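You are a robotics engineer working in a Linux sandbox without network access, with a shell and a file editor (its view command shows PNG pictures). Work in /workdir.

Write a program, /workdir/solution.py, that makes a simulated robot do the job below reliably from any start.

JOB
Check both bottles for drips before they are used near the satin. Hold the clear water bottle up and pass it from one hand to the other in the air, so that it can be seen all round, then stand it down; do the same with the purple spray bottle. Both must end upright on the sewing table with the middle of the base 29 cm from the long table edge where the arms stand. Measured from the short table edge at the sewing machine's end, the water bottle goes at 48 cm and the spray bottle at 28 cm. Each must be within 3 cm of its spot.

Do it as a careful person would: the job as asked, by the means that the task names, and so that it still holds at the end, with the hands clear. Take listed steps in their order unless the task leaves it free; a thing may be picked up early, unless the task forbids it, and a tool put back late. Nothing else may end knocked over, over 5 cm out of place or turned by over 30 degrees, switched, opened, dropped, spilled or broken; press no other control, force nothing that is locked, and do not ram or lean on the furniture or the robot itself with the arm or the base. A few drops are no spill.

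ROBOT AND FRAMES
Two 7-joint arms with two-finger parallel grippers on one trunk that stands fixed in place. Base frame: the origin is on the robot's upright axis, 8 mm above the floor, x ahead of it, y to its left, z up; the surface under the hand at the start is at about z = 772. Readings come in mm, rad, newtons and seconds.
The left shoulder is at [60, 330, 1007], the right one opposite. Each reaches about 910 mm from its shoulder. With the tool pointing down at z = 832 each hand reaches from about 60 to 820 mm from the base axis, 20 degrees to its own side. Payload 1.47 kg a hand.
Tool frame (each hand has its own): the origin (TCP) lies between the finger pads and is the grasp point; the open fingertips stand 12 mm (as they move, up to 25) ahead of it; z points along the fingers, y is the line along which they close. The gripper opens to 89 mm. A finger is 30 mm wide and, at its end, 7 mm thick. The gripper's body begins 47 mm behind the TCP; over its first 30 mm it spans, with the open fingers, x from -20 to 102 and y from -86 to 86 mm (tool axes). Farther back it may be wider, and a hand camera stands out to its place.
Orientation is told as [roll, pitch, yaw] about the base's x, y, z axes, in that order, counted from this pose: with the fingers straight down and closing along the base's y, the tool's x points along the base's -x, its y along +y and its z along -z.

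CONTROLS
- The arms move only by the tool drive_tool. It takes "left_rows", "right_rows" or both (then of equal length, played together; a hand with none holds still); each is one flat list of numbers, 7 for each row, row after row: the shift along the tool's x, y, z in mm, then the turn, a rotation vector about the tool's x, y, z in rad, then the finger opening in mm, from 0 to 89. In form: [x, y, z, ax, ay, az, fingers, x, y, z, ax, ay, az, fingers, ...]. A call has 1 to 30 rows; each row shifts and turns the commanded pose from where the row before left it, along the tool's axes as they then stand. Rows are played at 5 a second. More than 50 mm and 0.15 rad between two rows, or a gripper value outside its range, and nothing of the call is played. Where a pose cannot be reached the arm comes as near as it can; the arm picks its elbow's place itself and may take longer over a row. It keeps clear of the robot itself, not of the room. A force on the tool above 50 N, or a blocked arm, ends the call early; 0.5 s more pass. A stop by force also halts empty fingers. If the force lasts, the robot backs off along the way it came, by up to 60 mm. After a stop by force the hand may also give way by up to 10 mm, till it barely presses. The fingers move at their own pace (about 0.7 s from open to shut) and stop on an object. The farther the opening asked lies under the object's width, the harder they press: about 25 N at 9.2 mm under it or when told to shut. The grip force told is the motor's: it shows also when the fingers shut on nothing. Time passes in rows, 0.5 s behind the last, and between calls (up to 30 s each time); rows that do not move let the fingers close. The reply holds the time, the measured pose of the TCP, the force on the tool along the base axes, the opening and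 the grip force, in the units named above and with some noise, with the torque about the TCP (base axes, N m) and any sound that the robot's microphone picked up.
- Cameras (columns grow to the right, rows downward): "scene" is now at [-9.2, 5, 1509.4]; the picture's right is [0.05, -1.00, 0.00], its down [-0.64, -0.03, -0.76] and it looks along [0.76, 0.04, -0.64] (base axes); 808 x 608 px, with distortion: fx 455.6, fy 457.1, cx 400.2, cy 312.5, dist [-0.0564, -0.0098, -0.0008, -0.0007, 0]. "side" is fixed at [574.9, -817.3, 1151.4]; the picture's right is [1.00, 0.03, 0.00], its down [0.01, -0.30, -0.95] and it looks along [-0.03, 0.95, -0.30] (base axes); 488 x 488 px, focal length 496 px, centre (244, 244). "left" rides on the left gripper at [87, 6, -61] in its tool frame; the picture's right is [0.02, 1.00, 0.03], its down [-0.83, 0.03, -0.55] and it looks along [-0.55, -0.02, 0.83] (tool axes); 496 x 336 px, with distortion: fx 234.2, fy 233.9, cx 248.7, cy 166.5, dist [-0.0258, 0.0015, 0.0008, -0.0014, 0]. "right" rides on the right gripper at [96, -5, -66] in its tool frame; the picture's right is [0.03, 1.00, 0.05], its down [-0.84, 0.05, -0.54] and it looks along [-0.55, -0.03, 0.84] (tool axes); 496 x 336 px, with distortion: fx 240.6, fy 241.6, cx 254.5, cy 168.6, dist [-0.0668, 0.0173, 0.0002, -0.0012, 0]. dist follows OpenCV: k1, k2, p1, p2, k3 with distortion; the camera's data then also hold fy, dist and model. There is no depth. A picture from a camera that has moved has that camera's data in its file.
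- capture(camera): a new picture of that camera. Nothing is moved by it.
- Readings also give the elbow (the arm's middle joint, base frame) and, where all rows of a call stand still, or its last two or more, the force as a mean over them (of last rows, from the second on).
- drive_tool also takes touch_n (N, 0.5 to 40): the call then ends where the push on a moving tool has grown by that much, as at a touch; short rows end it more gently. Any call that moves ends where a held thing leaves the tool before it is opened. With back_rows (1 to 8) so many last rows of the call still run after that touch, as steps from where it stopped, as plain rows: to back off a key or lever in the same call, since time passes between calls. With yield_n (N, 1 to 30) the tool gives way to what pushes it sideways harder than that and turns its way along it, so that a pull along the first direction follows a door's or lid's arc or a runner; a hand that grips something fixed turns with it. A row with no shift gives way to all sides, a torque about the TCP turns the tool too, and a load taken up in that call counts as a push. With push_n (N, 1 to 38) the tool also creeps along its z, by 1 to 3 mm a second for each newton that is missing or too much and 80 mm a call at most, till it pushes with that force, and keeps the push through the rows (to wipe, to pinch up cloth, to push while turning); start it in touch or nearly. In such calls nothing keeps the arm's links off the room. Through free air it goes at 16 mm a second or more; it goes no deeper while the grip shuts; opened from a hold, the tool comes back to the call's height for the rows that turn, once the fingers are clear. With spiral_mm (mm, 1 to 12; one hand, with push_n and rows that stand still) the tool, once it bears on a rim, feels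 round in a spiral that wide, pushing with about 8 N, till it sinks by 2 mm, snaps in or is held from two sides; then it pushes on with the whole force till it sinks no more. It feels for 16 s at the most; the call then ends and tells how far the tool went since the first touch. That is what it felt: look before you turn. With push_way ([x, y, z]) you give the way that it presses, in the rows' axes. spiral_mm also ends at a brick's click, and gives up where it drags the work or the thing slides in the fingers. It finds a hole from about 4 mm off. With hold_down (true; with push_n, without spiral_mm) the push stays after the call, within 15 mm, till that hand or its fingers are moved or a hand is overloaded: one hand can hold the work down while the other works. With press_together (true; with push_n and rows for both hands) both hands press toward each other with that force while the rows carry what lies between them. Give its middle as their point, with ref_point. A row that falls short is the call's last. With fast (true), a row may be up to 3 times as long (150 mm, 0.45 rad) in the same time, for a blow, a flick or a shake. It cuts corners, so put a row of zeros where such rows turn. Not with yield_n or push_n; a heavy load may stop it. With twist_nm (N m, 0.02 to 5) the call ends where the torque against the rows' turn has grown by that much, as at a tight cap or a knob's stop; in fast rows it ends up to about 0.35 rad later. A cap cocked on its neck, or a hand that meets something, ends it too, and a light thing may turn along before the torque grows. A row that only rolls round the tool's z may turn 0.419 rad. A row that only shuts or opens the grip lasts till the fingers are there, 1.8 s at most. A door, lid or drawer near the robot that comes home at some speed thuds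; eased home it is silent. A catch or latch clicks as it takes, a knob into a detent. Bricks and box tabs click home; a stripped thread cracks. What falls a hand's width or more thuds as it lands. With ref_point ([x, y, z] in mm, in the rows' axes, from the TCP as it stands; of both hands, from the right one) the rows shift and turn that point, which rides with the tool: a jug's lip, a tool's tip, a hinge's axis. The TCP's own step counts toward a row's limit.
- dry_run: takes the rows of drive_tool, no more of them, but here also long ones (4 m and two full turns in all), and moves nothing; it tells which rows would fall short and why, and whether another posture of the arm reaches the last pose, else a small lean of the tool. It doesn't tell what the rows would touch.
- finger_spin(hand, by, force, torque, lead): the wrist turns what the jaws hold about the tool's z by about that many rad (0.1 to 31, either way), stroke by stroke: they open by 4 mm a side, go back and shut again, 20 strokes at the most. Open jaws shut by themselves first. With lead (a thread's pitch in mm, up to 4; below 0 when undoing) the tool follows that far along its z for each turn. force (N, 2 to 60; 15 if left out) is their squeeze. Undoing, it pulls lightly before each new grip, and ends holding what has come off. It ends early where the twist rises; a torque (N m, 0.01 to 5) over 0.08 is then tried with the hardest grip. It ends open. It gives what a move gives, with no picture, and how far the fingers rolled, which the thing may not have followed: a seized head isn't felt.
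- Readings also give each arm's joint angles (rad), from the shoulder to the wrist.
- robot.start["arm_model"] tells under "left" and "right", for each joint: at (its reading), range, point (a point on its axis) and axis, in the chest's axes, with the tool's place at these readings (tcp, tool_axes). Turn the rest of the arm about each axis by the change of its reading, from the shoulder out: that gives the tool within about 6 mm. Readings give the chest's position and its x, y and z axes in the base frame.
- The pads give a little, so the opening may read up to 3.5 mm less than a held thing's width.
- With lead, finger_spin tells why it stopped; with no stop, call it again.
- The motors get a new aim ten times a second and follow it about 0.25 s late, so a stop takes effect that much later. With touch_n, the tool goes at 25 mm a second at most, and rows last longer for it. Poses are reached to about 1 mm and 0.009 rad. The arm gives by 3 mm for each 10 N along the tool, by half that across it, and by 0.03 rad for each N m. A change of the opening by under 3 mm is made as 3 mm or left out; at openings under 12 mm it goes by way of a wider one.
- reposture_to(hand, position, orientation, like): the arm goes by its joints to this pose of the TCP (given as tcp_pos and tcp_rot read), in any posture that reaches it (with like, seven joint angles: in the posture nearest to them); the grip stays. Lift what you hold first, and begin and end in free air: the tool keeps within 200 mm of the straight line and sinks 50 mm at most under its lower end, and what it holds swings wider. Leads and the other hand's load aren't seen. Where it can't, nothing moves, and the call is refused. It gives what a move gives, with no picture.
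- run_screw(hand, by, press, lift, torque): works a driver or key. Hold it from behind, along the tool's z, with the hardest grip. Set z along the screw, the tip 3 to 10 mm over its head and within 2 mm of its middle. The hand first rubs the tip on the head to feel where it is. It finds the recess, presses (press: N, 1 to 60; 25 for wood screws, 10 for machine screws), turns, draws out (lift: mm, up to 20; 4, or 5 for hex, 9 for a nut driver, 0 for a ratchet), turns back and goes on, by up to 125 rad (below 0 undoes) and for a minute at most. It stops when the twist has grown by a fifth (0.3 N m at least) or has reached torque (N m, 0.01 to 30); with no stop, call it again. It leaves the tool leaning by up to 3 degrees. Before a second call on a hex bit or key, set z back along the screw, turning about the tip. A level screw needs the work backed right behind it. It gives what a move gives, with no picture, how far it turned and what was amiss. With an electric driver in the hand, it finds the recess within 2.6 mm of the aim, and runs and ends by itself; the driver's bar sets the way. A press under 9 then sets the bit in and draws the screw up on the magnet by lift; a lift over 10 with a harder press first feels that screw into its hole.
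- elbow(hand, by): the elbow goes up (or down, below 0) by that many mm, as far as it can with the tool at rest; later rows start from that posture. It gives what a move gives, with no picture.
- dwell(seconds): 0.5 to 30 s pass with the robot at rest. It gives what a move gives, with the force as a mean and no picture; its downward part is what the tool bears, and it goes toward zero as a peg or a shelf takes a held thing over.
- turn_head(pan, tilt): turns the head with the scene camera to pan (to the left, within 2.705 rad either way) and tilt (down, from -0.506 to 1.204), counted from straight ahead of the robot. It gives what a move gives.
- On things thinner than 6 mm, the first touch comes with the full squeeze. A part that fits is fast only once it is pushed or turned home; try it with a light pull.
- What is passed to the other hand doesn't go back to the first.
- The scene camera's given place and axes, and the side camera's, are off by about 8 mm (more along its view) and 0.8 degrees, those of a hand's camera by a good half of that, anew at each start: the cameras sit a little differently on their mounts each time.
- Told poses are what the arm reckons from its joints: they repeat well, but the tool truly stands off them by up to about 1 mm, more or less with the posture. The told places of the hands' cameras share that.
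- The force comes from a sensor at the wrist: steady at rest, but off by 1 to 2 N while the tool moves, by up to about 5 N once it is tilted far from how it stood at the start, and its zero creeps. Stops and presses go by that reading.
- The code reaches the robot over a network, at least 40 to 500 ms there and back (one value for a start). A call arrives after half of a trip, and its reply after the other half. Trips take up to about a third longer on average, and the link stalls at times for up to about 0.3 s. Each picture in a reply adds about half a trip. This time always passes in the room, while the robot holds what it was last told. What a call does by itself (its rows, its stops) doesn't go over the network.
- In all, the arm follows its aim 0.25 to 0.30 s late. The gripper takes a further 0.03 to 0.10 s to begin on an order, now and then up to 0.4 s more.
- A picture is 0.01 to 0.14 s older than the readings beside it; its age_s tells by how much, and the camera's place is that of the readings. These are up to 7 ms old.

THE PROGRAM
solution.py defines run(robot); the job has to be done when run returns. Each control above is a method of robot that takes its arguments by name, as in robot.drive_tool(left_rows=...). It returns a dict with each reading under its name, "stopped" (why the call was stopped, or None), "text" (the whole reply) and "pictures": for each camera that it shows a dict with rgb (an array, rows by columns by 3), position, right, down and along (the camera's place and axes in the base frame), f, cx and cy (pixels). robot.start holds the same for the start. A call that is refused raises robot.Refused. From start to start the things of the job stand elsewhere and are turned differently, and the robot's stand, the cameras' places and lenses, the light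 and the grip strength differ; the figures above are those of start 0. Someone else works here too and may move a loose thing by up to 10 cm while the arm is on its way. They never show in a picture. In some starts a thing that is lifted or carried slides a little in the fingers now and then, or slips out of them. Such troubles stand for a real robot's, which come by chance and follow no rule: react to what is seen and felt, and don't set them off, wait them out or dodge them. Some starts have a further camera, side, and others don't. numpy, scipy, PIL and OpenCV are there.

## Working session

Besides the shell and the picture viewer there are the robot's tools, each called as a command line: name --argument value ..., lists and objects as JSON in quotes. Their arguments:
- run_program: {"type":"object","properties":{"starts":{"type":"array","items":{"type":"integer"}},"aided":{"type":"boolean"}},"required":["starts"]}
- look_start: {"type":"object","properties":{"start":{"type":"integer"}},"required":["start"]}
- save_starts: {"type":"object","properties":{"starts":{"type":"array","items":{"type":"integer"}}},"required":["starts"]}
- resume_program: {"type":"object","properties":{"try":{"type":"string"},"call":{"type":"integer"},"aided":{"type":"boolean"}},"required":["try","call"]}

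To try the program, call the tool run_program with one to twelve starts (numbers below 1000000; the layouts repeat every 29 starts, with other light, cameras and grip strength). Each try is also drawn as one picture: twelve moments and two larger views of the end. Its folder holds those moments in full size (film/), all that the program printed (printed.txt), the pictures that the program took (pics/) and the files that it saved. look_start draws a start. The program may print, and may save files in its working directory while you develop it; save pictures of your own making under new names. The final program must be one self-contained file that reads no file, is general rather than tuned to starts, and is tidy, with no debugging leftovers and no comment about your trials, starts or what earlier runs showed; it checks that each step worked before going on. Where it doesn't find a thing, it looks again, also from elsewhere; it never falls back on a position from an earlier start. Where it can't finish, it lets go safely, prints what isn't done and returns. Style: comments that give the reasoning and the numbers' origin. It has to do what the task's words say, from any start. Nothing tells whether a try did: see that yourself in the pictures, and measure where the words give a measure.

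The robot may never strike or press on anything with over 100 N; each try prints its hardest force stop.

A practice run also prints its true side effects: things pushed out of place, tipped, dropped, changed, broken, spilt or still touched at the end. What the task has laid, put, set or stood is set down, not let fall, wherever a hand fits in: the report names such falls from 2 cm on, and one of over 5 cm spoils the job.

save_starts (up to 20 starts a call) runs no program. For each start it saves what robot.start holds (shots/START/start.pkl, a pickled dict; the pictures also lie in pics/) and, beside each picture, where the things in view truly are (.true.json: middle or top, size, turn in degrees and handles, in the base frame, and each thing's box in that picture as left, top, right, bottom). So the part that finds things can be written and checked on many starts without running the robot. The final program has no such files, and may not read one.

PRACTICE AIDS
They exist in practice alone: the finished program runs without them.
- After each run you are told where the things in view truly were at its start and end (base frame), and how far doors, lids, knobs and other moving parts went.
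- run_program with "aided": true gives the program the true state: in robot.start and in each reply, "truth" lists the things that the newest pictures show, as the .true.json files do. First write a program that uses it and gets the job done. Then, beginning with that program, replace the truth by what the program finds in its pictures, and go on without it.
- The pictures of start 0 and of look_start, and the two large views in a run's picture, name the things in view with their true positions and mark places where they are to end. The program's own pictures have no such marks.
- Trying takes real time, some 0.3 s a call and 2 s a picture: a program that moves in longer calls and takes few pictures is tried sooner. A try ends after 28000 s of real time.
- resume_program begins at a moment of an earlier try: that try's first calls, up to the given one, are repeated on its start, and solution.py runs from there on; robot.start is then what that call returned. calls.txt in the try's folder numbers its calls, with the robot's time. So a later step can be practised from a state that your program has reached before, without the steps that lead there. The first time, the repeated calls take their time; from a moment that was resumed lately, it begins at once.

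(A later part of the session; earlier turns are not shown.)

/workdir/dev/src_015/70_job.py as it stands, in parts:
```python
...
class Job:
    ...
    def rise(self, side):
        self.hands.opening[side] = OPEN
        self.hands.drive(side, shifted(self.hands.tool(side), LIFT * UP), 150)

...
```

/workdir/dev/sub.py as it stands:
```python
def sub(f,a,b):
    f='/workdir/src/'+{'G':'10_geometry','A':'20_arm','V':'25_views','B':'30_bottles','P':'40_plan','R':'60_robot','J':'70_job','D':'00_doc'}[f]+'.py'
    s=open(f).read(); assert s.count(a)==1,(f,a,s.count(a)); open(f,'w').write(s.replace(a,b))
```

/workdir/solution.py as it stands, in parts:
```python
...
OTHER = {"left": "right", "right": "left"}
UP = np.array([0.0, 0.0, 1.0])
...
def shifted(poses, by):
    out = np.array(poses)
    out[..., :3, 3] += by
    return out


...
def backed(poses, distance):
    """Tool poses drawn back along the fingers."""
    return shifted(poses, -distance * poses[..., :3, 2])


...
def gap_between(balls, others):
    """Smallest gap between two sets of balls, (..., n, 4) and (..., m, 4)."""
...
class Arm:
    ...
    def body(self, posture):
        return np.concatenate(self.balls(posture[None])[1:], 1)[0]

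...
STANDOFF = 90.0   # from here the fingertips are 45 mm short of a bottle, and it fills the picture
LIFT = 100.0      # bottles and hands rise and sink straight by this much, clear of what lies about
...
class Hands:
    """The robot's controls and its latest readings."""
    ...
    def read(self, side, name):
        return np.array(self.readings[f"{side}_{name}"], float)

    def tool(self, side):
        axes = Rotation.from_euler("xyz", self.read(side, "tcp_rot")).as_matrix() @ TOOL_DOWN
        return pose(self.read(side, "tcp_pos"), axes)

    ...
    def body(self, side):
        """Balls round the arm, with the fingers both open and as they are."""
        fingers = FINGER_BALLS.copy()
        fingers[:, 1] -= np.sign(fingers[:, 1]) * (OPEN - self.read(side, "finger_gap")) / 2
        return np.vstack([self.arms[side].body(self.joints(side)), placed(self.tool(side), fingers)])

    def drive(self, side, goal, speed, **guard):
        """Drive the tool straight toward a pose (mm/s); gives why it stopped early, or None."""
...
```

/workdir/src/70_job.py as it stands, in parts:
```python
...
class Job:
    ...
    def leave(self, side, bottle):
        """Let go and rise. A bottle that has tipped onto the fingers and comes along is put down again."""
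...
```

```bash
cd /workdir; for s in 3003 3015 3020; do echo == $s; tail -22 runs/026_start$s/calls.txt | awk '{printf "%s:%s ", $2, $4} END{print ""}'; done; cat dev/logwrap.py | head -30
```

```text
== 3003
317.7:reposture_to 319.1:reposture_to 321.9:drive_tool 322.0:capture 322.2:capture 322.3:capture 324.6:dwell 325.6:drive_tool 328.4:drive_tool 331.6:drive_tool 333.4:drive_tool 335.8:drive_tool 338.4:reposture_to 339.9:reposture_to 341.5:reposture_to 343.3:reposture_to 344.9:reposture_to 346.5:reposture_to 348.3:reposture_to 348.4:capture 348.6:capture 348.7:capture 
== 3015
290.5:dwell 292.8:drive_tool 294.4:drive_tool 296.2:drive_tool 298.5:drive_tool 300.2:reposture_to 302.6:reposture_to 304.2:drive_tool 304.4:capture 304.6:capture 304.8:capture 307.1:dwell 308.1:drive_tool 311.6:drive_tool 314.6:drive_tool 316.5:drive_tool 318.9:drive_tool 320.8:reposture_to 322.2:reposture_to 322.3:capture 322.5:capture 322.7:capture 
== 3020
329.7:reposture_to 331.2:reposture_to 334.9:drive_tool 334.9:capture 335.1:capture 335.2:capture 337.5:dwell 338.6:drive_tool 341.4:drive_tool 344.4:drive_tool 346.8:drive_tool 349.1:drive_tool 350.9:drive_tool 352.8:reposture_to 354.4:reposture_to 356.1:reposture_to 357.6:reposture_to 359.0:reposture_to 360.5:reposture_to 360.6:capture 360.7:capture 360.8:capture 


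_run = run
def run(robot):
    import pickle
    log = []
    class Spy:
        start = robot.start
        Refused = robot.Refused
        def __getattr__(self, name):
            def f(**k):
                try:
                    r = getattr(robot, name)(**k)
                except robot.Refused as e:
                    print('REFUSED', name, e); raise
                keep = dict(r)
                keep['pictures'] = {c: dict(p, rgb=cv2.imencode('.png', p['rgb'])[1]) for c, p in r['pictures'].items()}
                log.append((name, k, keep))
                odd = [l for l in r['text'].split('\n') if not l.startswith(('time', 'left_', 'right_', 'chest', 'head', 'taken', 'stops so far', 'left joints allow', 'right joints allow'))]
                if odd: print('   [%d %s t=%s]' % (len(log), name, r.get('time')), ' | '.join(odd)[:260])
                if name == 'reposture_to':
                    e = np.abs(np.array(r[k['hand'] + '_joint angles']) - k['like']).max()
                    if e > 0.15: print('   posture off', round(e, 2))
                return r
            return f
    np.set_printoptions(precision=1, suppress=True, linewidth=200)
    import contextlib
    try:
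        with open('out.txt', 'w') as out, contextlib.redirect_stdout(out):
            _run(Spy())
```

```bash
cd /workdir/dev && python - <<'E'
from sub import sub
sub('J','''            empty = self.hands.read(side, "force")[2]
            self.hands.drive(side, backed(self.hands.tool(side), STANDOFF), 100)
            self.hands.drive(side, shifted(self.hands.tool(side), LIFT * UP), 150)
            if self.hands.read(side, "force")[2] > empty - 3:  # half the spray bottle's weight
                break
            self.hands.fingers(side, bottle.SHUT)
''','''            self.hands.drive(side, backed(self.hands.tool(side), STANDOFF), 100)
            if gap_between(self.hands.body(side) + (0, 0, LIFT, 0), self.hands.body(OTHER[side])) > 10:
                self.hands.drive(side, shifted(self.hands.tool(side), LIFT * UP), 150)
            self.hands.fingers(side, bottle.SHUT)  # to feel whether the hand is really empty
''')
E
grep -n -A17 "def leave" ../src/70_job.py
cat > knock4.py <<'E'


def _force():
    done = set(); leave = Job.leave
    def stuck(s, side, b):
        if b.set_down and b.name not in done:
            done.add(b.name); real = s.hands.fingers; drive = s.hands.drive
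            def skip(*a): s.hands.fingers = real; print('  TEST stays shut', b.name)
            def skip2(*a, **k): s.hands.drive = drive
            s.hands.fingers, s.hands.drive = skip, skip2
        leave(s, side, b)
    Job.leave = stuck
    f = Hands.fingers
    def fingers(s, side, o):
        f(s, side, o); print('  fingers', side, o, s.read(side, 'finger_gap'), end=';') if o < 60 else 0
    Hands.fingers = fingers
_force()
E
cat ../src/*.py knock4.py > ../solution.py
```

```text
258:    def leave(self, side, bottle):
259-        """Let go and rise. A bottle that has tipped onto the fingers and comes along is put down again."""
260-        down, hold = self.hands.tool(side), self.holds.get(side)
261-        for _ in range(3):
262-            self.hands.fingers(side, hold.opening if hold else OPEN)
263-            self.hands.drive(side, backed(self.hands.tool(side), STANDOFF), 100)
264-            if gap_between(self.hands.body(side) + (0, 0, LIFT, 0), self.hands.body(OTHER[side])) > 10:
265-                self.hands.drive(side, shifted(self.hands.tool(side), LIFT * UP), 150)
266-            self.hands.fingers(side, bottle.SHUT)  # to feel whether the hand is really empty
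267-            if not self.hands.is_full(side):
268-                break
269-            self.hands.move(side, shifted(down, LIFT * UP), 100)
270-            self.lower(side, down[2, 3])
271-        self.release(side)
272-
273-    def set_down(self, bottle, part, stand):
274-        side = part.side
275-        self.carry(side, bottle, shifted(stand, part.lift.height * UP))
```

```bash
cd /workdir/dev && python - <<'E'
from sub import sub
sub('J','self.hands.body(OTHER[side])) > 10:','self.hands.body(OTHER[side])) > 0:')
sub('J','"""Let go and rise. A bottle','"""Let go and get clear. A bottle')
E
cat ../src/*.py knock4.py > ../solution.py
```

```text
(no output)
```

run_program --starts '[3003,3015]' --aided true

```text
start 3003: the program ran to its end; ended at 218 s after 134 calls; force stops 0; side effects: none; picture: runs/027_start3003/film.png
truly, at the start (base frame, mm): water bottle middle [845.0, 31.0, 875.0], turned 88.0 degrees; table behind the tape measure top [595.0, -46.0, 774.0], turned 88.0 degrees; small spray bottle middle [457.0, 294.0, 892.0], turned 88.0 degrees; small spray bottle trigger middle [456.0, 262.0, 963.0], turned to -0.0 degrees (shut 0.0, open 20.0); upper satin facing middle [657.0, 232.0, 775.0], its own corners [[718.0, 149.0, 775.0], [723.0, 311.0, 775.0], [595.0, 315.0, 775.0], [590.0, 154.0, 775.0]], 100% lying open; lower satin facing middle [657.0, 230.0, 774.0], its own corners [[723.0, 143.0, 774.0], [729.0, 313.0, 774.0], [590.0, 318.0, 774.0], [584.0, 148.0, 774.0]], 100% lying open
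truly, at the end (base frame, mm): water bottle middle [581.0, -144.0, 875.0], turned 12.0 degrees; table behind the tape measure top [595.0, -46.0, 774.0], turned 88.0 degrees; small spray bottle middle [593.0, 54.0, 892.0], turned 150.0 degrees; lid middle [581.0, -144.0, 972.0], turned 12.0 degrees; small spray bottle trigger middle [621.0, 38.0, 963.0], turned to -0.0 degrees (shut 0.0, open 20.0)
truly, parts that move: small spray bottle trigger turns from 0 (shut) to 20 (open) degrees: -0 at the start, -0 to -0 on the way, -0 at the end; presser foot slides from 0 (shut) to 8 (open) mm: 0 at the start, 0 to 0 on the way, 0 at the end; presser foot lever turns from 0 (shut) to 50 (open) degrees: 0 at the start, 0 to 0 on the way, 0 at the end
  fingers left 48.0 55.2;  fingers right 48.0 55.2;  TEST stays shut water bottle
  fingers right 48.0 55.6;  fingers right 48.0 48.1;  fingers left 10.0 25.2;  fingers right 10.0 53.1;  TEST stays shut spray bottle
  fingers right 10.0 53.1;  fingers right 10.0 10.5;The water bottle was passed and is on its spot.
The spray bottle was passed and is on its spot.

start 3015: the program ran to its end; ended at 385 s after 223 calls; force stops 0; side effects: tape measure was pushed out of place; picture: runs/027_start3015/film.png
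truly, at the start (base frame, mm): water bottle middle [741.0, 122.0, 883.0], turned 90.0 degrees; table behind the tape measure top [494.0, 35.0, 782.0], turned 90.0 degrees; small spray bottle middle [285.0, 152.0, 893.0], turned 90.0 degrees; small spray bottle trigger middle [285.0, 122.0, 961.0], turned to -0.0 degrees (shut 0.0, open 20.0); upper satin facing middle [545.0, 315.0, 783.0], its own corners [[609.0, 235.0, 783.0], [608.0, 397.0, 783.0], [480.0, 396.0, 783.0], [481.0, 234.0, 783.0]], 100% lying open; lower satin facing middle [545.0, 314.0, 782.0], its own corners [[615.0, 229.0, 782.0], [614.0, 399.0, 782.0], [474.0, 398.0, 782.0], [475.0, 229.0, 782.0]], 100% lying open; lid middle [741.0, 122.0, 980.0], turned 90.0 degrees; tape measure middle [689.0, -10.0, 787.0], its own corners [[886.0, -260.0, 785.0], [761.0, 77.0, 782.0], [759.0, 78.0, 801.0], [875.0, -275.0, 783.0]], 79% lying open
truly, at the end (base frame, mm): water bottle middle [483.0, -61.0, 883.0], turned 109.0 degrees; table behind the tape measure top [494.0, 35.0, 782.0], turned 90.0 degrees; small spray bottle middle [477.0, 127.0, 893.0], turned 60.0 degrees; lid middle [483.0, -61.0, 980.0], turned 109.0 degrees; small spray bottle trigger middle [461.0, 101.0, 961.0], turned to -0.0 degrees (shut 0.0, open 20.0); upper satin facing middle [545.0, 316.0, 783.0], its own corners [[609.0, 235.0, 783.0], [608.0, 397.0, 783.0], [480.0, 396.0, 783.0], [481.0, 234.0, 783.0]], 100% lying open; lower satin facing middle [545.0, 314.0, 782.0], its own corners [[615.0, 229.0, 782.0], [614.0, 399.0, 782.0], [474.0, 398.0, 782.0], [475.0, 229.0, 782.0]], 100% lying open
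truly, parts that move: small spray bottle trigger turns from 0 (shut) to 20 (open) degrees: -0 at the start, -0 to -0 on the way, -0 at the end; presser foot lever turns from 0 (shut) to 50 (open) degrees: 0 at the start, 0 to 0 on the way, 0 at the end
  fingers left 48.0 54.9;  fingers right 48.0 54.9;  TEST stays shut water bottle
  fingers right 48.0 55.3;  fingers right 48.0 47.9;  fingers right 10.0 23.4;With the spray bottle: the right hand stopped in row 5 (right hand): the held thing left the tool; the commanded pose is now the measured one.
  fingers right 10.0 9.4;  fingers right 10.0 23.4;With the spray bottle: the right hand stopped in row 7 (right hand): the held thing left the tool; the commanded pose is now the measured one.
  fingers right 10.0 10.1;  fingers right 47.3625 47.2;  fingers right 10.0 32.5;  TEST stays shut spray bottle
  fingers right 10.0 31.8;  fingers right 47.3625 46.9;  fingers right 10.0 9.4;  fingers right 10.0 24.1;  fingers left 10.0 50.0;  fingers left 10.0 9.1;The water bottle was passed and is on its spot.
The spray bottle was passed and is on its spot.
```

View /workdir/runs/027_start3015/film.png

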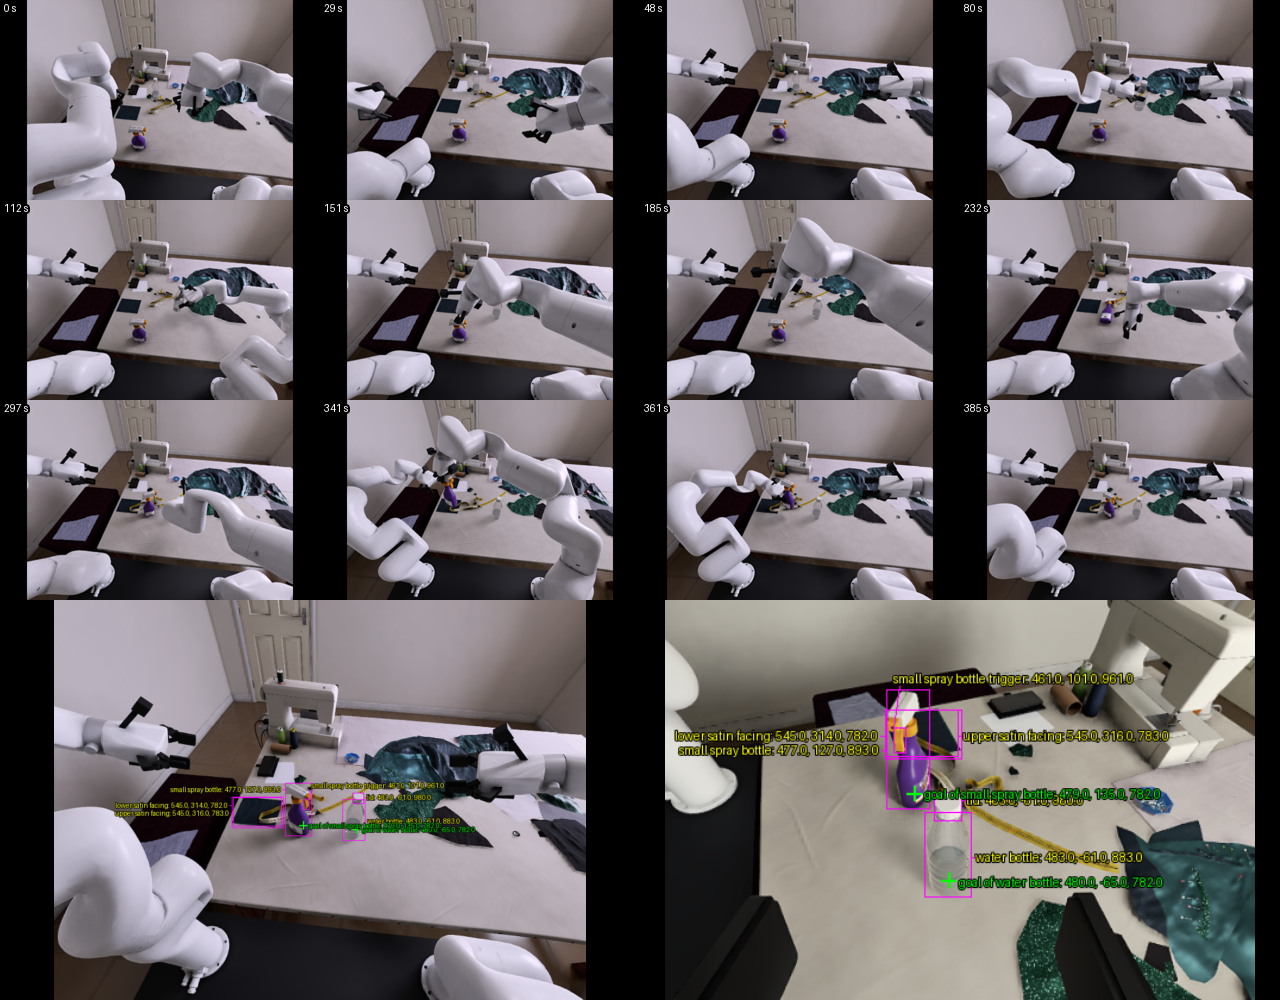

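```bash
cd /workdir/runs/027_start3015; ls pics/*_scene.png | sed 's/pics.//;s/_scene.png//' | tr '\n' ' '; echo; sed -n 88,185p calls.txt | awk '{printf "%s/%s:%s ", $1,$2, substr($4,1,3)} END{print ""}'; cat ../../dev/sheet.py
```

```text
000 015 043 049 054 066 078 101 107 111 127 133 137 155 165 169 179 203 209 213 224 237 252 
88/144.3:cap 89/144.6:cap 90/144.8:cap 91/151.2:dri 92/151.3:cap 93/151.6:cap 94/151.8:cap 95/157.1:dri 96/159.0:dri 97/160.6:dri 98/161.9:dwe 99/163.7:dri 100/166.0:dri 101/167.8:dri 102/169.7:dri 103/171.5:dri 104/173.0:rep 105/174.7:rep 106/174.8:cap 107/175.0:cap 108/175.2:cap 109/182.7:rep 110/185.0:rep 111/185.1:cap 112/185.3:cap 113/185.6:cap 114/191.9:dri 115/192.0:cap 116/192.3:cap 117/192.5:cap 118/198.0:dri 119/199.8:dri 120/201.7:dri 121/203.6:dri 122/205.0:dwe 123/206.8:dri 124/209.1:dri 125/210.8:dri 126/212.7:dri 127/214.5:dri 128/216.9:rep 129/218.5:rep 130/220.1:rep 131/220.3:cap 132/220.5:cap 133/220.7:cap 134/230.8:rep 135/232.3:rep 136/233.8:rep 137/235.2:rep 138/236.7:rep 139/238.4:dri 140/238.5:cap 141/238.7:cap 142/238.9:cap 143/246.1:dri 144/246.2:cap 145/246.4:cap 146/246.6:cap 147/253.5:dri 148/254.9:dri 149/256.8:dri 150/258.6:dri 151/260.5:dri 152/263.7:dri 153/263.8:cap 154/264.1:cap 155/264.2:cap 156/266.9:dwe 157/268.7:dri 158/271.7:dri 159/274.4:dri 160/276.4:dri 161/277.2:dri 162/281.1:dri 163/283.9:dri 164/285.3:dri 165/287.6:dri 166/289.4:dri 167/291.0:dri 168/292.9:dri 169/294.7:rep 170/297.1:rep 171/298.6:rep 172/300.3:rep 173/302.0:rep 174/303.7:rep 175/303.8:cap 176/304.0:cap 177/304.2:cap 178/312.7:rep 179/314.2:rep 180/315.7:rep 181/315.8:cap 182/316.1:cap 183/316.3:cap 184/322.5:dri 185/322.6:cap 
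import sys,cv2,numpy as np
def sheet(files,cols,out,scale=1):
    ims=[cv2.imread(f) for f in files]
    ims=[cv2.resize(i,None,fx=scale,fy=scale,interpolation=cv2.INTER_AREA if scale<1 else cv2.INTER_CUBIC) for i in ims]
    h=max(i.shape[0] for i in ims);w=max(i.shape[1] for i in ims)
    rows=(len(ims)+cols-1)//cols
    S=np.zeros((rows*h,cols*w,3),np.uint8)
    for k,(i,f) in enumerate(zip(ims,files)):
        i=i.copy();cv2.putText(i,f.replace('pics/','')[-30:],(3,12),0,0.4,(0,255,0),1)
        S[k//cols*h:k//cols*h+i.shape[0],k%cols*w:k%cols*w+i.shape[1]]=i
    cv2.imwrite(out,S)
if __name__=='__main__':
    sheet(sys.argv[4:],int(sys.argv[2]),sys.argv[1],float(sys.argv[3]))
```

```bash
cd /workdir/runs/027_start3015; python - <<'E'
import cv2,numpy as np
a=[cv2.resize(cv2.imread(f'pics/{n}_scene.png')[200:420,250:470],(496,496),interpolation=cv2.INTER_CUBIC) for n in ('127','155','179')]
b=[cv2.imread(f'pics/{n}.png') for n in ('171_right','180_left','205_right')]
cv2.imwrite('/tmp/tape.png',np.vstack([np.hstack(a),np.hstack(b)]))
E
```

```text
(no output)
```

View /tmp/tape.png

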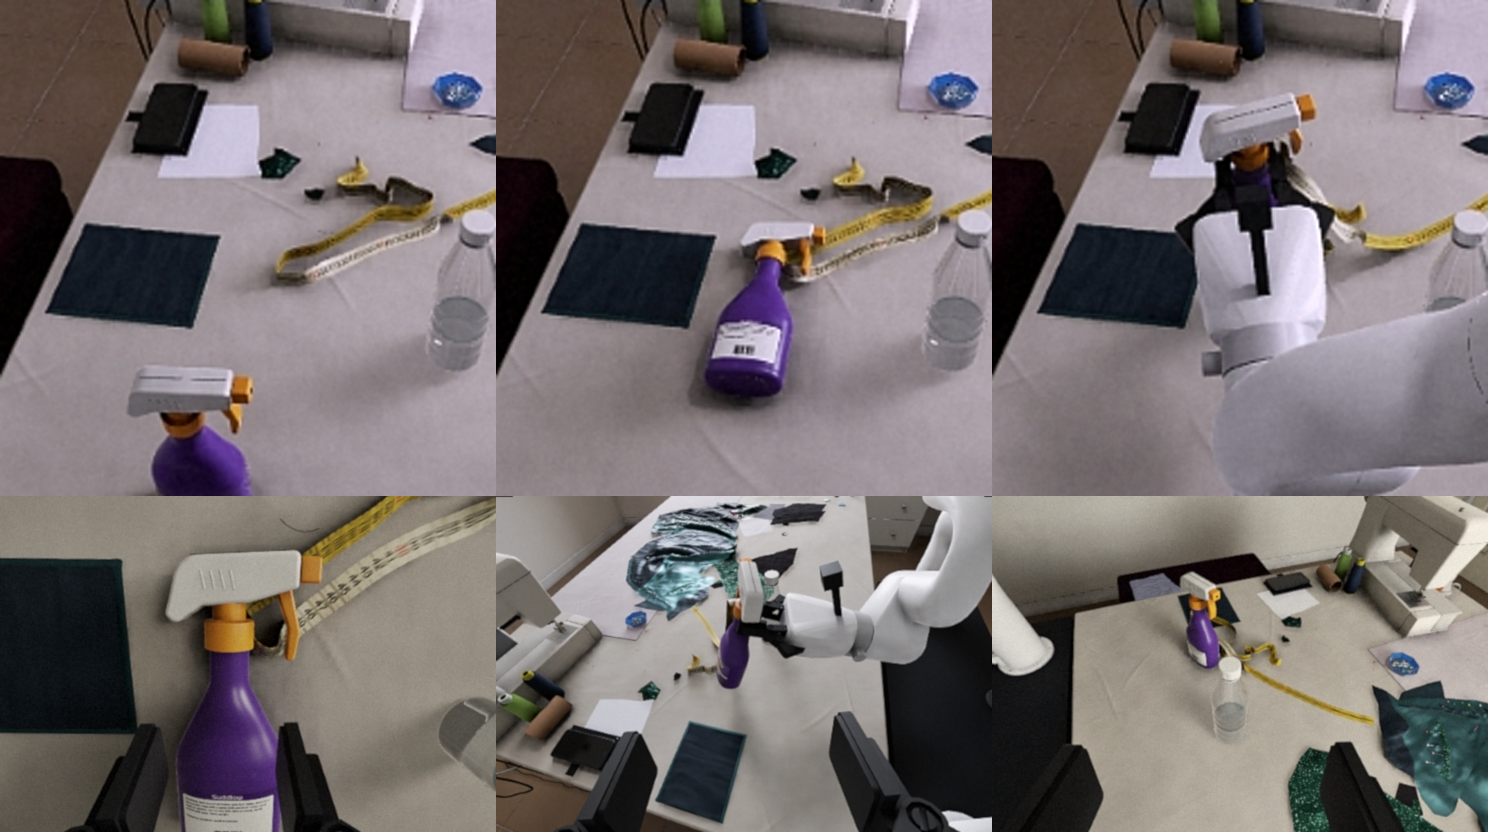

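```bash
cd /workdir && cat src/*.py > solution.py && python -c "import solution" && rm -rf __pycache__; awk 'length>120{print FILENAME": "FNR}' solution.py; grep -nE "TEST|truth|pickle|open\(|trial|debug|TODO" solution.py; md5sum solution.py; wc -l solution.py
```

```text
35876c09456bec1e18ce125edac4989a  solution.py
1356 solution.py
```

run_program --starts '[3024,3025,3026,3027,3028,3029,3030,3031,3032,3033,3034,3035]'

```text
start 3024: the program ran to its end; ended at 240 s after 116 calls; force stops 0; side effects: none; picture: runs/028_start3024/film.png
truly, at the start (base frame, mm): water bottle middle [796.0, 117.0, 885.0], turned 90.0 degrees; table behind the tape measure top [549.0, 30.0, 784.0], turned 90.0 degrees; small spray bottle middle [311.0, 143.0, 892.0], turned 90.0 degrees; small spray bottle trigger middle [311.0, 114.0, 957.0], turned to -0.0 degrees (shut 0.0, open 20.0); upper satin facing middle [600.0, 310.0, 785.0], its own corners [[664.0, 229.0, 785.0], [663.0, 391.0, 785.0], [536.0, 391.0, 785.0], [536.0, 229.0, 785.0]], 100% lying open; lower satin facing middle [600.0, 308.0, 784.0], its own corners [[670.0, 224.0, 784.0], [669.0, 394.0, 784.0], [530.0, 393.0, 784.0], [530.0, 224.0, 784.0]], 100% lying open; tape measure middle [743.0, -15.0, 789.0], its own corners [[939.0, -266.0, 786.0], [816.0, 72.0, 784.0], [814.0, 72.0, 803.0], [928.0, -281.0, 785.0]], 79% lying open; lid middle [796.0, 117.0, 982.0], turned 90.0 degrees
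truly, at the end (base frame, mm): water bottle middle [535.0, -67.0, 885.0], turned 90.0 degrees; table behind the tape measure top [549.0, 30.0, 784.0], turned 90.0 degrees; small spray bottle middle [531.0, 123.0, 892.0], turned 60.0 degrees; lid middle [535.0, -67.0, 982.0], turned 90.0 degrees; small spray bottle trigger middle [516.0, 98.0, 957.0], turned to -0.0 degrees (shut 0.0, open 20.0); upper satin facing middle [600.0, 310.0, 785.0], its own corners [[664.0, 229.0, 785.0], [663.0, 391.0, 785.0], [536.0, 391.0, 785.0], [536.0, 229.0, 785.0]], 100% lying open; lower satin facing middle [600.0, 308.0, 784.0], its own corners [[670.0, 224.0, 784.0], [669.0, 394.0, 784.0], [530.0, 393.0, 784.0], [530.0, 224.0, 784.0]], 100% lying open
truly, parts that move: small spray bottle trigger turns from 0 (shut) to 20 (open) degrees: -0 at the start, -0 to -0 on the way, -0 at the end; presser foot lever turns from 0 (shut) to 50 (open) degrees: 0 at the start, 0 to 0 on the way, 0 at the end
The water bottle was passed and is on its spot.
The spray bottle was passed and is on its spot.

start 3025: the program ran to its end; ended at 273 s after 138 calls; force stops 0; side effects: none; picture: runs/028_start3025/film.png
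truly, at the start (base frame, mm): water bottle middle [820.0, 48.0, 890.0], turned 86.0 degrees; table behind the tape measure top [568.0, -22.0, 788.0], turned 86.0 degrees; small spray bottle middle [311.0, 144.0, 892.0], turned 86.0 degrees; small spray bottle trigger middle [309.0, 116.0, 955.0], turned to -0.0 degrees (shut 0.0, open 20.0); upper satin facing middle [637.0, 254.0, 789.0], its own corners [[696.0, 169.0, 789.0], [705.0, 331.0, 789.0], [578.0, 339.0, 789.0], [568.0, 178.0, 789.0]], 100% lying open; lower satin facing middle [637.0, 252.0, 789.0], its own corners [[701.0, 163.0, 789.0], [711.0, 333.0, 789.0], [573.0, 342.0, 789.0], [562.0, 172.0, 789.0]], 100% lying open
truly, at the end (base frame, mm): water bottle middle [548.0, -117.0, 890.0], turned 71.0 degrees; table behind the tape measure top [568.0, -22.0, 788.0], turned 86.0 degrees; small spray bottle middle [559.0, 71.0, 892.0], turned 75.0 degrees; lid middle [548.0, -117.0, 987.0], turned 71.0 degrees; small spray bottle trigger middle [552.0, 44.0, 955.0], turned to -0.0 degrees (shut 0.0, open 20.0)
truly, parts that move: small spray bottle trigger turns from 0 (shut) to 20 (open) degrees: -0 at the start, -0 to -0 on the way, -0 at the end; presser foot lever turns from 0 (shut) to 50 (open) degrees: 0 at the start, 0 to 0 on the way, 0 at the end; presser foot slides from 0 (shut) to 8 (open) mm: 0 at the start, 0 to 0 on the way, 0 at the end
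With the spray bottle: the right hand stopped in row 5 (right hand): the held thing left the tool; the commanded pose is now the measured one.
The water bottle was passed and is on its spot.
The spray bottle was passed and is on its spot.

start 3026: the program ran to its end; ended at 310 s after 171 calls; force stops 0; side effects: none; picture: runs/028_start3026/film.png
truly, at the start (base frame, mm): water bottle middle [827.0, -92.0, 888.0], turned 86.0 degrees; table behind the tape measure top [574.0, -159.0, 787.0], turned 86.0 degrees; small spray bottle middle [413.0, 178.0, 909.0], turned 86.0 degrees; small spray bottle trigger middle [410.0, 145.0, 982.0], turned to -0.0 degrees (shut 0.0, open 20.0); upper satin facing middle [647.0, 117.0, 788.0], its own corners [[704.0, 31.0, 788.0], [716.0, 193.0, 788.0], [589.0, 202.0, 788.0], [577.0, 41.0, 788.0]], 100% lying open; lower satin facing middle [647.0, 115.0, 787.0], its own corners [[709.0, 25.0, 787.0], [722.0, 195.0, 787.0], [583.0, 205.0, 787.0], [570.0, 36.0, 787.0]], 100% lying open; tape measure middle [764.0, -219.0, 792.0], its own corners [[941.0, -484.0, 790.0], [843.0, -138.0, 787.0], [841.0, -137.0, 806.0], [928.0, -498.0, 788.0]], 79% lying open; lid middle [827.0, -92.0, 985.0], turned 86.0 degrees
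truly, at the end (base frame, mm): water bottle middle [555.0, -256.0, 888.0], turned -20.0 degrees; table behind the tape measure top [574.0, -159.0, 787.0], turned 86.0 degrees; small spray bottle middle [568.0, -64.0, 909.0], turned 75.0 degrees; lid middle [555.0, -256.0, 985.0], turned -20.0 degrees; small spray bottle trigger middle [560.0, -96.0, 982.0], turned to -0.0 degrees (shut 0.0, open 20.0)
truly, parts that move: small spray bottle trigger turns from 0 (shut) to 20 (open) degrees: -0 at the start, -0 to -0 on the way, -0 at the end; presser foot slides from 0 (shut) to 8 (open) mm: 0 at the start, 0 to 0 on the way, 0 at the end; presser foot lever turns from 0 (shut) to 50 (open) degrees: 0 at the start, 0 to 0 on the way, 0 at the end
With the spray bottle: the right hand stopped in row 5 (right hand): the held thing left the tool; the commanded pose is now the measured one.
With the spray bottle: the right hand stopped in row 7 (right hand): the held thing left the tool; the commanded pose is now the measured one.
The water bottle was passed and is on its spot.
The spray bottle was passed and is on its spot.

start 3027: the program ran to its end; ended at 201 s after 120 calls; force stops 0; side effects: none; picture: runs/028_start3027/film.png
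truly, at the start (base frame, mm): water bottle middle [776.0, 19.0, 876.0], turned 85.0 degrees; table behind the tape measure top [522.0, -47.0, 775.0], turned 85.0 degrees; small spray bottle middle [413.0, 64.0, 890.0], turned 85.0 degrees; small spray bottle trigger middle [410.0, 33.0, 959.0], turned to -0.0 degrees (shut 0.0, open 20.0); upper satin facing middle [596.0, 229.0, 776.0], its own corners [[653.0, 143.0, 776.0], [666.0, 304.0, 776.0], [539.0, 314.0, 776.0], [526.0, 153.0, 776.0]], 100% lying open; lower satin facing middle [596.0, 227.0, 775.0], its own corners [[658.0, 136.0, 775.0], [672.0, 306.0, 775.0], [533.0, 317.0, 775.0], [520.0, 148.0, 775.0]], 100% lying open; lid middle [776.0, 19.0, 973.0], turned 85.0 degrees
truly, at the end (base frame, mm): water bottle middle [501.0, -145.0, 876.0], turned 84.0 degrees; table behind the tape measure top [522.0, -47.0, 775.0], turned 85.0 degrees; small spray bottle middle [514.0, 51.0, 890.0], turned 60.0 degrees; lid middle [501.0, -145.0, 973.0], turned 84.0 degrees; small spray bottle trigger middle [498.0, 24.0, 959.0], turned to -0.0 degrees (shut 0.0, open 20.0)
truly, parts that move: small spray bottle trigger turns from 0 (shut) to 20 (open) degrees: -0 at the start, -0 to -0 on the way, -0 at the end; presser foot slides from 0 (shut) to 8 (open) mm: 0 at the start, 0 to 0 on the way, 0 at the end; presser foot lever turns from 0 (shut) to 50 (open) degrees: 0 at the start, 0 to 0 on the way, 0 at the end
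The water bottle was passed and is on its spot.
The spray bottle was passed and is on its spot.

start 3028: the program ran to its end; ended at 209 s after 121 calls; force stops 0; side effects: none; picture: runs/028_start3028/film.png
truly, at the start (base frame, mm): water bottle middle [803.0, 83.0, 888.0], turned 93.0 degrees; table behind the tape measure top [561.0, -15.0, 787.0], turned 93.0 degrees; small spray bottle middle [423.0, 135.0, 894.0], turned 93.0 degrees; small spray bottle trigger middle [424.0, 106.0, 959.0], turned to -0.0 degrees (shut 0.0, open 20.0); upper satin facing middle [598.0, 267.0, 788.0], its own corners [[666.0, 189.0, 788.0], [657.0, 351.0, 788.0], [529.0, 345.0, 788.0], [538.0, 183.0, 788.0]], 100% lying open; lower satin facing middle [598.0, 265.0, 787.0], its own corners [[672.0, 184.0, 787.0], [662.0, 354.0, 787.0], [524.0, 347.0, 787.0], [532.0, 177.0, 787.0]], 100% lying open; lid middle [803.0, 83.0, 985.0], turned 93.0 degrees; tape measure middle [757.0, -51.0, 792.0], its own corners [[965.0, -291.0, 790.0], [825.0, 39.0, 787.0], [823.0, 40.0, 806.0], [955.0, -307.0, 788.0]], 79% lying open; dark trimming middle [758.0, 81.0, 787.0], its own corners [[766.0, 70.0, 787.0], [759.0, 97.0, 787.0], [748.0, 85.0, 787.0], [748.0, 73.0, 787.0]], 100% lying open
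truly, at the end (base frame, mm): water bottle middle [553.0, -111.0, 888.0], turned 60.0 degrees; table behind the tape measure top [561.0, -15.0, 787.0], turned 93.0 degrees; small spray bottle middle [541.0, 79.0, 894.0], turned 60.0 degrees; lid middle [553.0, -111.0, 985.0], turned 60.0 degrees; small spray bottle trigger middle [527.0, 54.0, 959.0], turned to -0.0 degrees (shut 0.0, open 20.0); upper satin facing middle [598.0, 267.0, 788.0], its own corners [[666.0, 189.0, 788.0], [657.0, 351.0, 788.0], [529.0, 345.0, 788.0], [538.0, 183.0, 788.0]], 100% lying open; lower satin facing middle [598.0, 265.0, 787.0], its own corners [[672.0, 184.0, 787.0], [662.0, 354.0, 787.0], [524.0, 347.0, 787.0], [532.0, 177.0, 787.0]], 100% lying open
truly, parts that move: small spray bottle trigger turns from 0 (shut) to 20 (open) degrees: -0 at the start, -0 to -0 on the way, -0 at the end; handwheel turns from 0 (shut) to 360 (open) degrees: 0 at the start, 0 to 0 on the way, 0 at the end; presser foot slides from 0 (shut) to 8 (open) mm: 0 at the start, 0 to 0 on the way, 0 at the end; presser foot lever turns from 0 (shut) to 50 (open) degrees: 0 at the start, 0 to 0 on the way, 0 at the end
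The water bottle was passed and is on its spot.
The spray bottle was passed and is on its spot.

start 3029: the program ran to its end; ended at 166 s after 113 calls; force stops 0; side effects: none; picture: runs/028_start3029/film.png
truly, at the start (base frame, mm): water bottle middle [770.0, 113.0, 877.0], turned 95.0 degrees; table behind the tape measure top [531.0, 6.0, 776.0], turned 95.0 degrees; small spray bottle middle [305.0, 132.0, 893.0], turned 95.0 degrees; small spray bottle trigger middle [308.0, 100.0, 963.0], turned to -0.0 degrees (shut 0.0, open 20.0); upper satin facing middle [558.0, 289.0, 777.0], its own corners [[629.0, 214.0, 777.0], [614.0, 375.0, 777.0], [487.0, 364.0, 777.0], [501.0, 203.0, 777.0]], 100% lying open; lower satin facing middle [558.0, 287.0, 776.0], its own corners [[635.0, 209.0, 776.0], [619.0, 378.0, 776.0], [481.0, 366.0, 776.0], [496.0, 197.0, 776.0]], 100% lying open; lid middle [770.0, 113.0, 974.0], turned 95.0 degrees; dark trimming middle [725.0, 109.0, 776.0], its own corners [[733.0, 99.0, 776.0], [725.0, 125.0, 776.0], [715.0, 113.0, 776.0], [715.0, 101.0, 776.0]], 100% lying open
truly, at the end (base frame, mm): water bottle middle [527.0, -93.0, 877.0], turned 106.0 degrees; table behind the tape measure top [531.0, 6.0, 776.0], turned 95.0 degrees; small spray bottle middle [506.0, 100.0, 893.0], turned 60.0 degrees; lid middle [527.0, -93.0, 974.0], turned 106.0 degrees; small spray bottle trigger middle [489.0, 72.0, 963.0], turned to -0.0 degrees (shut 0.0, open 20.0); upper satin facing middle [558.0, 289.0, 777.0], its own corners [[629.0, 214.0, 777.0], [614.0, 375.0, 777.0], [487.0, 364.0, 777.0], [501.0, 203.0, 777.0]], 100% lying open; lower satin facing middle [558.0, 287.0, 776.0], its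 own corners [[635.0, 209.0, 776.0], [619.0, 378.0, 776.0], [481.0, 366.0, 776.0], [496.0, 197.0, 776.0]], 100% lying open
truly, parts that move: small spray bottle trigger turns from 0 (shut) to 20 (open) degrees: -0 at the start, -0 to -0 on the way, -0 at the end; presser foot lever turns from 0 (shut) to 50 (open) degrees: 0 at the start, 0 to 0 on the way, 0 at the end
The water bottle was passed and is on its spot.
The spray bottle was passed and is on its spot.

start 3030: the program ran to its end; ended at 203 s after 124 calls; force stops 0; side effects: none; picture: runs/028_start3030/film.png
truly, at the start (base frame, mm): water bottle middle [816.0, -54.0, 878.0], turned 84.0 degrees; table behind the tape measure top [561.0, -114.0, 777.0], turned 84.0 degrees; small spray bottle middle [458.0, 160.0, 893.0], turned 84.0 degrees; small spray bottle trigger middle [454.0, 129.0, 964.0], turned to -0.0 degrees (shut 0.0, open 20.0); upper satin facing middle [641.0, 160.0, 778.0], its own corners [[697.0, 72.0, 778.0], [712.0, 234.0, 778.0], [586.0, 247.0, 778.0], [569.0, 86.0, 778.0]], 100% lying open; lower satin facing middle [641.0, 158.0, 777.0], its own corners [[701.0, 66.0, 777.0], [718.0, 235.0, 777.0], [580.0, 249.0, 777.0], [563.0, 81.0, 777.0]], 100% lying open
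truly, at the end (base frame, mm): water bottle middle [538.0, -212.0, 878.0], turned 49.0 degrees; table behind the tape measure top [561.0, -114.0, 777.0], turned 84.0 degrees; small spray bottle middle [557.0, -20.0, 893.0], turned 75.0 degrees; lid middle [538.0, -212.0, 975.0], turned 49.0 degrees; small spray bottle trigger middle [549.0, -51.0, 964.0], turned to -0.0 degrees (shut 0.0, open 20.0)
truly, parts that move: small spray bottle trigger turns from 0 (shut) to 20 (open) degrees: -0 at the start, -0 to -0 on the way, -0 at the end; presser foot lever turns from 0 (shut) to 50 (open) degrees: 0 at the start, 0 to 0 on the way, 0 at the end
The water bottle was passed and is on its spot.
The spray bottle was passed and is on its spot.

start 3031: the program ran to its end; ended at 248 s after 129 calls; force stops 0; side effects: none; picture: runs/028_start3031/film.png
truly, at the start (base frame, mm): water bottle middle [748.0, 57.0, 891.0], turned 92.0 degrees; table behind the tape measure top [504.0, -38.0, 790.0], turned 92.0 degrees; small spray bottle middle [350.0, 288.0, 901.0], turned 92.0 degrees; small spray bottle trigger middle [351.0, 258.0, 968.0], turned to -0.0 degrees (shut 0.0, open 20.0); upper satin facing middle [545.0, 244.0, 791.0], its own corners [[612.0, 165.0, 791.0], [604.0, 327.0, 791.0], [477.0, 322.0, 791.0], [484.0, 160.0, 791.0]], 100% lying open; lower satin facing middle [545.0, 242.0, 790.0], its own corners [[617.0, 159.0, 790.0], [610.0, 329.0, 790.0], [471.0, 324.0, 790.0], [478.0, 154.0, 790.0]], 100% lying open; black crepe offcut middle [586.0, -529.0, 790.0], its own corners [[693.0, -519.0, 790.0], [663.0, -458.0, 790.0], [541.0, -426.0, 790.0], [511.0, -663.0, 790.0]], 100% lying open; lid middle [748.0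, 57.0, 988.0], turned 92.0 degrees; glitter sleeve piece middle [705.0, -437.0, 791.0], its own corners [[852.0, -695.0, 793.0], [826.0, -474.0, 791.0], [558.0, -267.0, 791.0], [552.0, -422.0, 792.0]], 100% lying open; glitter edged snippet middle [750.0, -355.0, 790.0], its own corners [[755.0, -384.0, 790.0], [776.0, -344.0, 790.0], [724.0, -348.0, 790.0], [736.0, -378.0, 790.0]], 100% lying open; dark trimming middle [703.0, 56.0, 790.0], its own corners [[710.0, 45.0, 790.0], [704.0, 71.0, 790.0], [693.0, 60.0, 790.0], [693.0, 48.0, 790.0]], 100% lying open
truly, at the end (base frame, mm): water bottle middle [497.0, -137.0, 891.0], turned 112.0 degrees; table behind the tape measure top [504.0, -38.0, 790.0], turned 92.0 degrees; small spray bottle middle [496.0, 66.0, 901.0], turned -180.0 degrees; lid middle [497.0, -137.0, 988.0], turned 112.0 degrees; small spray bottle trigger middle [527.0, 66.0, 968.0], turned to -0.0 degrees (shut 0.0, open 20.0); upper satin facing middle [545.0, 244.0, 791.0], its own corners [[612.0, 165.0, 791.0], [604.0, 327.0, 791.0], [477.0, 322.0, 791.0], [484.0, 160.0, 791.0]], 100% lying open; lower satin facing middle [545.0, 242.0, 790.0], its own corners [[617.0, 159.0, 790.0], [610.0, 329.0, 790.0], [471.0, 324.0, 790.0], [478.0, 154.0, 790.0]], 100% lying open
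truly, parts that move: small spray bottle trigger turns from 0 (shut) to 20 (open) degrees: -0 at the start, -0 to -0 on the way, -0 at the end; presser foot lever turns from 0 (shut) to 50 (open) degrees: 0 at the start, 0 to 0 on the way, 0 at the end; presser foot slides from 0 (shut) to 8 (open) mm: 0 at the start, 0 to 0 on the way, 0 at the end
The water bottle was passed and is on its spot.
The spray bottle was passed and is on its spot.

start 3032: the program ran to its end; ended at 288 s after 148 calls; force stops 0; side effects: none; picture: runs/028_start3032/film.png
truly, at the start (base frame, mm): water bottle middle [845.0, 31.0, 875.0], turned 88.0 degrees; table behind the tape measure top [595.0, -46.0, 774.0], turned 88.0 degrees; small spray bottle middle [457.0, 294.0, 892.0], turned 88.0 degrees; small spray bottle trigger middle [456.0, 262.0, 963.0], turned to -0.0 degrees (shut 0.0, open 20.0); upper satin facing middle [657.0, 232.0, 775.0], its own corners [[718.0, 149.0, 775.0], [723.0, 311.0, 775.0], [595.0, 315.0, 775.0], [590.0, 154.0, 775.0]], 100% lying open; lower satin facing middle [657.0, 230.0, 774.0], its own corners [[723.0, 143.0, 774.0], [729.0, 313.0, 774.0], [590.0, 318.0, 774.0], [584.0, 148.0, 774.0]], 100% lying open
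truly, at the end (base frame, mm): water bottle middle [580.0, -143.0, 875.0], turned 13.0 degrees; table behind the tape measure top [595.0, -46.0, 774.0], turned 88.0 degrees; small spray bottle middle [594.0, 52.0, 892.0], turned 150.0 degrees; lid middle [580.0, -143.0, 972.0], turned 13.0 degrees; small spray bottle trigger middle [622.0, 36.0, 963.0], turned to -0.0 degrees (shut 0.0, open 20.0)
truly, parts that move: small spray bottle trigger turns from 0 (shut) to 20 (open) degrees: -0 at the start, -0 to -0 on the way, -0 at the end; presser foot lever turns from 0 (shut) to 50 (open) degrees: 0 at the start, 0 to 0 on the way, 0 at the end
With the spray bottle: the left hand stopped in row 6 (left hand): the held thing left the tool; the commanded pose is now the measured one.
The water bottle was passed and is on its spot.
The spray bottle was passed and is on its spot.

start 3033: the program ran to its end; ended at 206 s after 122 calls; force stops 0; side effects: none; picture: runs/028_start3033/film.png
truly, at the start (base frame, mm): water bottle middle [812.0, 78.0, 874.0], turned 85.0 degrees; table behind the tape measure top [558.0, 16.0, 772.0], turned 85.0 degrees; small spray bottle middle [532.0, 116.0, 887.0], turned 85.0 degrees; small spray bottle trigger middle [529.0, 84.0, 957.0], turned to -0.0 degrees (shut 0.0, open 20.0); tape measure middle [747.0, -48.0, 778.0], its own corners [[919.0, -316.0, 775.0], [827.0, 32.0, 773.0], [825.0, 33.0, 791.0], [906.0, -330.0, 774.0]], 79% lying open; lid middle [812.0, 78.0, 971.0], turned 85.0 degrees
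truly, at the end (base frame, mm): water bottle middle [536.0, -79.0, 874.0], turned 80.0 degrees; table behind the tape measure top [558.0, 16.0, 772.0], turned 85.0 degrees; small spray bottle middle [561.0, 114.0, 887.0], turned 150.0 degrees; lid middle [536.0, -79.0, 971.0], turned 80.0 degrees; small spray bottle trigger middle [588.0, 98.0, 957.0], turned to -0.0 degrees (shut 0.0, open 20.0)
truly, parts that move: small spray bottle trigger turns from 0 (shut) to 20 (open) degrees: -0 at the start, -0 to -0 on the way, -0 at the end; presser foot lever turns from 0 (shut) to 50 (open) degrees: 0 at the start, 0 to 0 on the way, 0 at the end
The water bottle was passed and is on its spot.
The spray bottle was passed and is on its spot.

start 3034: the program ran to its end; ended at 229 s after 139 calls; force stops 0; side effects: none; picture: runs/028_start3034/film.png
truly, at the start (base frame, mm): water bottle middle [796.0, 78.0, 876.0], turned 93.0 degrees; table behind the tape measure top [553.0, -21.0, 774.0], turned 93.0 degrees; small spray bottle middle [367.0, 135.0, 889.0], turned 93.0 degrees; small spray bottle trigger middle [368.0, 104.0, 958.0], turned to -0.0 degrees (shut 0.0, open 20.0); lower satin facing middle [591.0, 260.0, 775.0], its own corners [[664.0, 178.0, 775.0], [655.0, 348.0, 775.0], [516.0, 341.0, 775.0], [525.0, 172.0, 775.0]], 100% lying open; upper satin facing middle [590.0, 262.0, 775.0], its own corners [[658.0, 184.0, 775.0], [649.0, 346.0, 775.0], [522.0, 339.0, 775.0], [531.0, 178.0, 775.0]], 100% lying open; lid middle [796.0, 78.0, 973.0], turned 93.0 degrees
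truly, at the end (base frame, mm): water bottle middle [547.0, -120.0, 876.0], turned 105.0 degrees; table behind the tape measure top [553.0, -21.0, 774.0], turned 93.0 degrees; small spray bottle middle [535.0, 72.0, 889.0], turned 90.0 degrees; lid middle [547.0, -120.0, 973.0], turned 105.0 degrees; small spray bottle trigger middle [535.0, 40.0, 958.0], turned to -0.0 degrees (shut 0.0, open 20.0); upper satin facing middle [590.0, 262.0, 775.0], its own corners [[658.0, 184.0, 775.0], [649.0, 346.0, 775.0], [522.0, 339.0, 775.0], [531.0, 178.0, 775.0]], 100% lying open
truly, parts that move: small spray bottle trigger turns from 0 (shut) to 20 (open) degrees: -0 at the start, -0 to -0 on the way, -0 at the end; presser foot lever turns from 0 (shut) to 50 (open) degrees: 0 at the start, 0 to 0 on the way, 0 at the end; presser foot slides from 0 (shut) to 8 (open) mm: 0 at the start, 0 to 0 on the way, 0 at the end
With the spray bottle: the right hand stopped in row 6 (right hand): the held thing left the tool; the commanded pose is now the measured one.
The water bottle was passed and is on its spot.
The spray bottle was passed and is on its spot.

start 3035: the program ran to its end; ended at 220 s after 126 calls; force stops 0; side effects: none; picture: runs/028_start3035/film.png
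truly, at the start (base frame, mm): water bottle middle [850.0, -47.0, 880.0], turned 84.0 degrees; table behind the tape measure top [595.0, -106.0, 779.0], turned 84.0 degrees; small spray bottle middle [527.0, 232.0, 894.0], turned 84.0 degrees; small spray bottle trigger middle [524.0, 201.0, 964.0], turned to -0.0 degrees (shut 0.0, open 20.0); upper satin facing middle [676.0, 167.0, 780.0], its own corners [[731.0, 79.0, 780.0], [748.0, 240.0, 780.0], [621.0, 254.0, 780.0], [604.0, 93.0, 780.0]], 100% lying open; lower satin facing middle [676.0, 165.0, 779.0], its own corners [[736.0, 73.0, 779.0], [754.0, 242.0, 779.0], [616.0, 257.0, 779.0], [597.0, 88.0, 779.0]], 100% lying open
truly, at the end (base frame, mm): water bottle middle [572.0, -204.0, 880.0], turned -8.0 degrees; table behind the tape measure top [595.0, -106.0, 779.0], turned 84.0 degrees; small spray bottle middle [597.0, -7.0, 894.0], turned 135.0 degrees; lid middle [572.0, -204.0, 977.0], turned -8.0 degrees; small spray bottle trigger middle [619.0, -29.0, 964.0], turned to -0.0 degrees (shut 0.0, open 20.0)
truly, parts that move: small spray bottle trigger turns from 0 (shut) to 20 (open) degrees: -0 at the start, -0 to -0 on the way, -0 at the end; presser foot lever turns from 0 (shut) to 50 (open) degrees: 0 at the start, 0 to 0 on the way, 0 at the end
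The water bottle was passed and is on its spot.
The spray bottle was passed and is on its spot.
```

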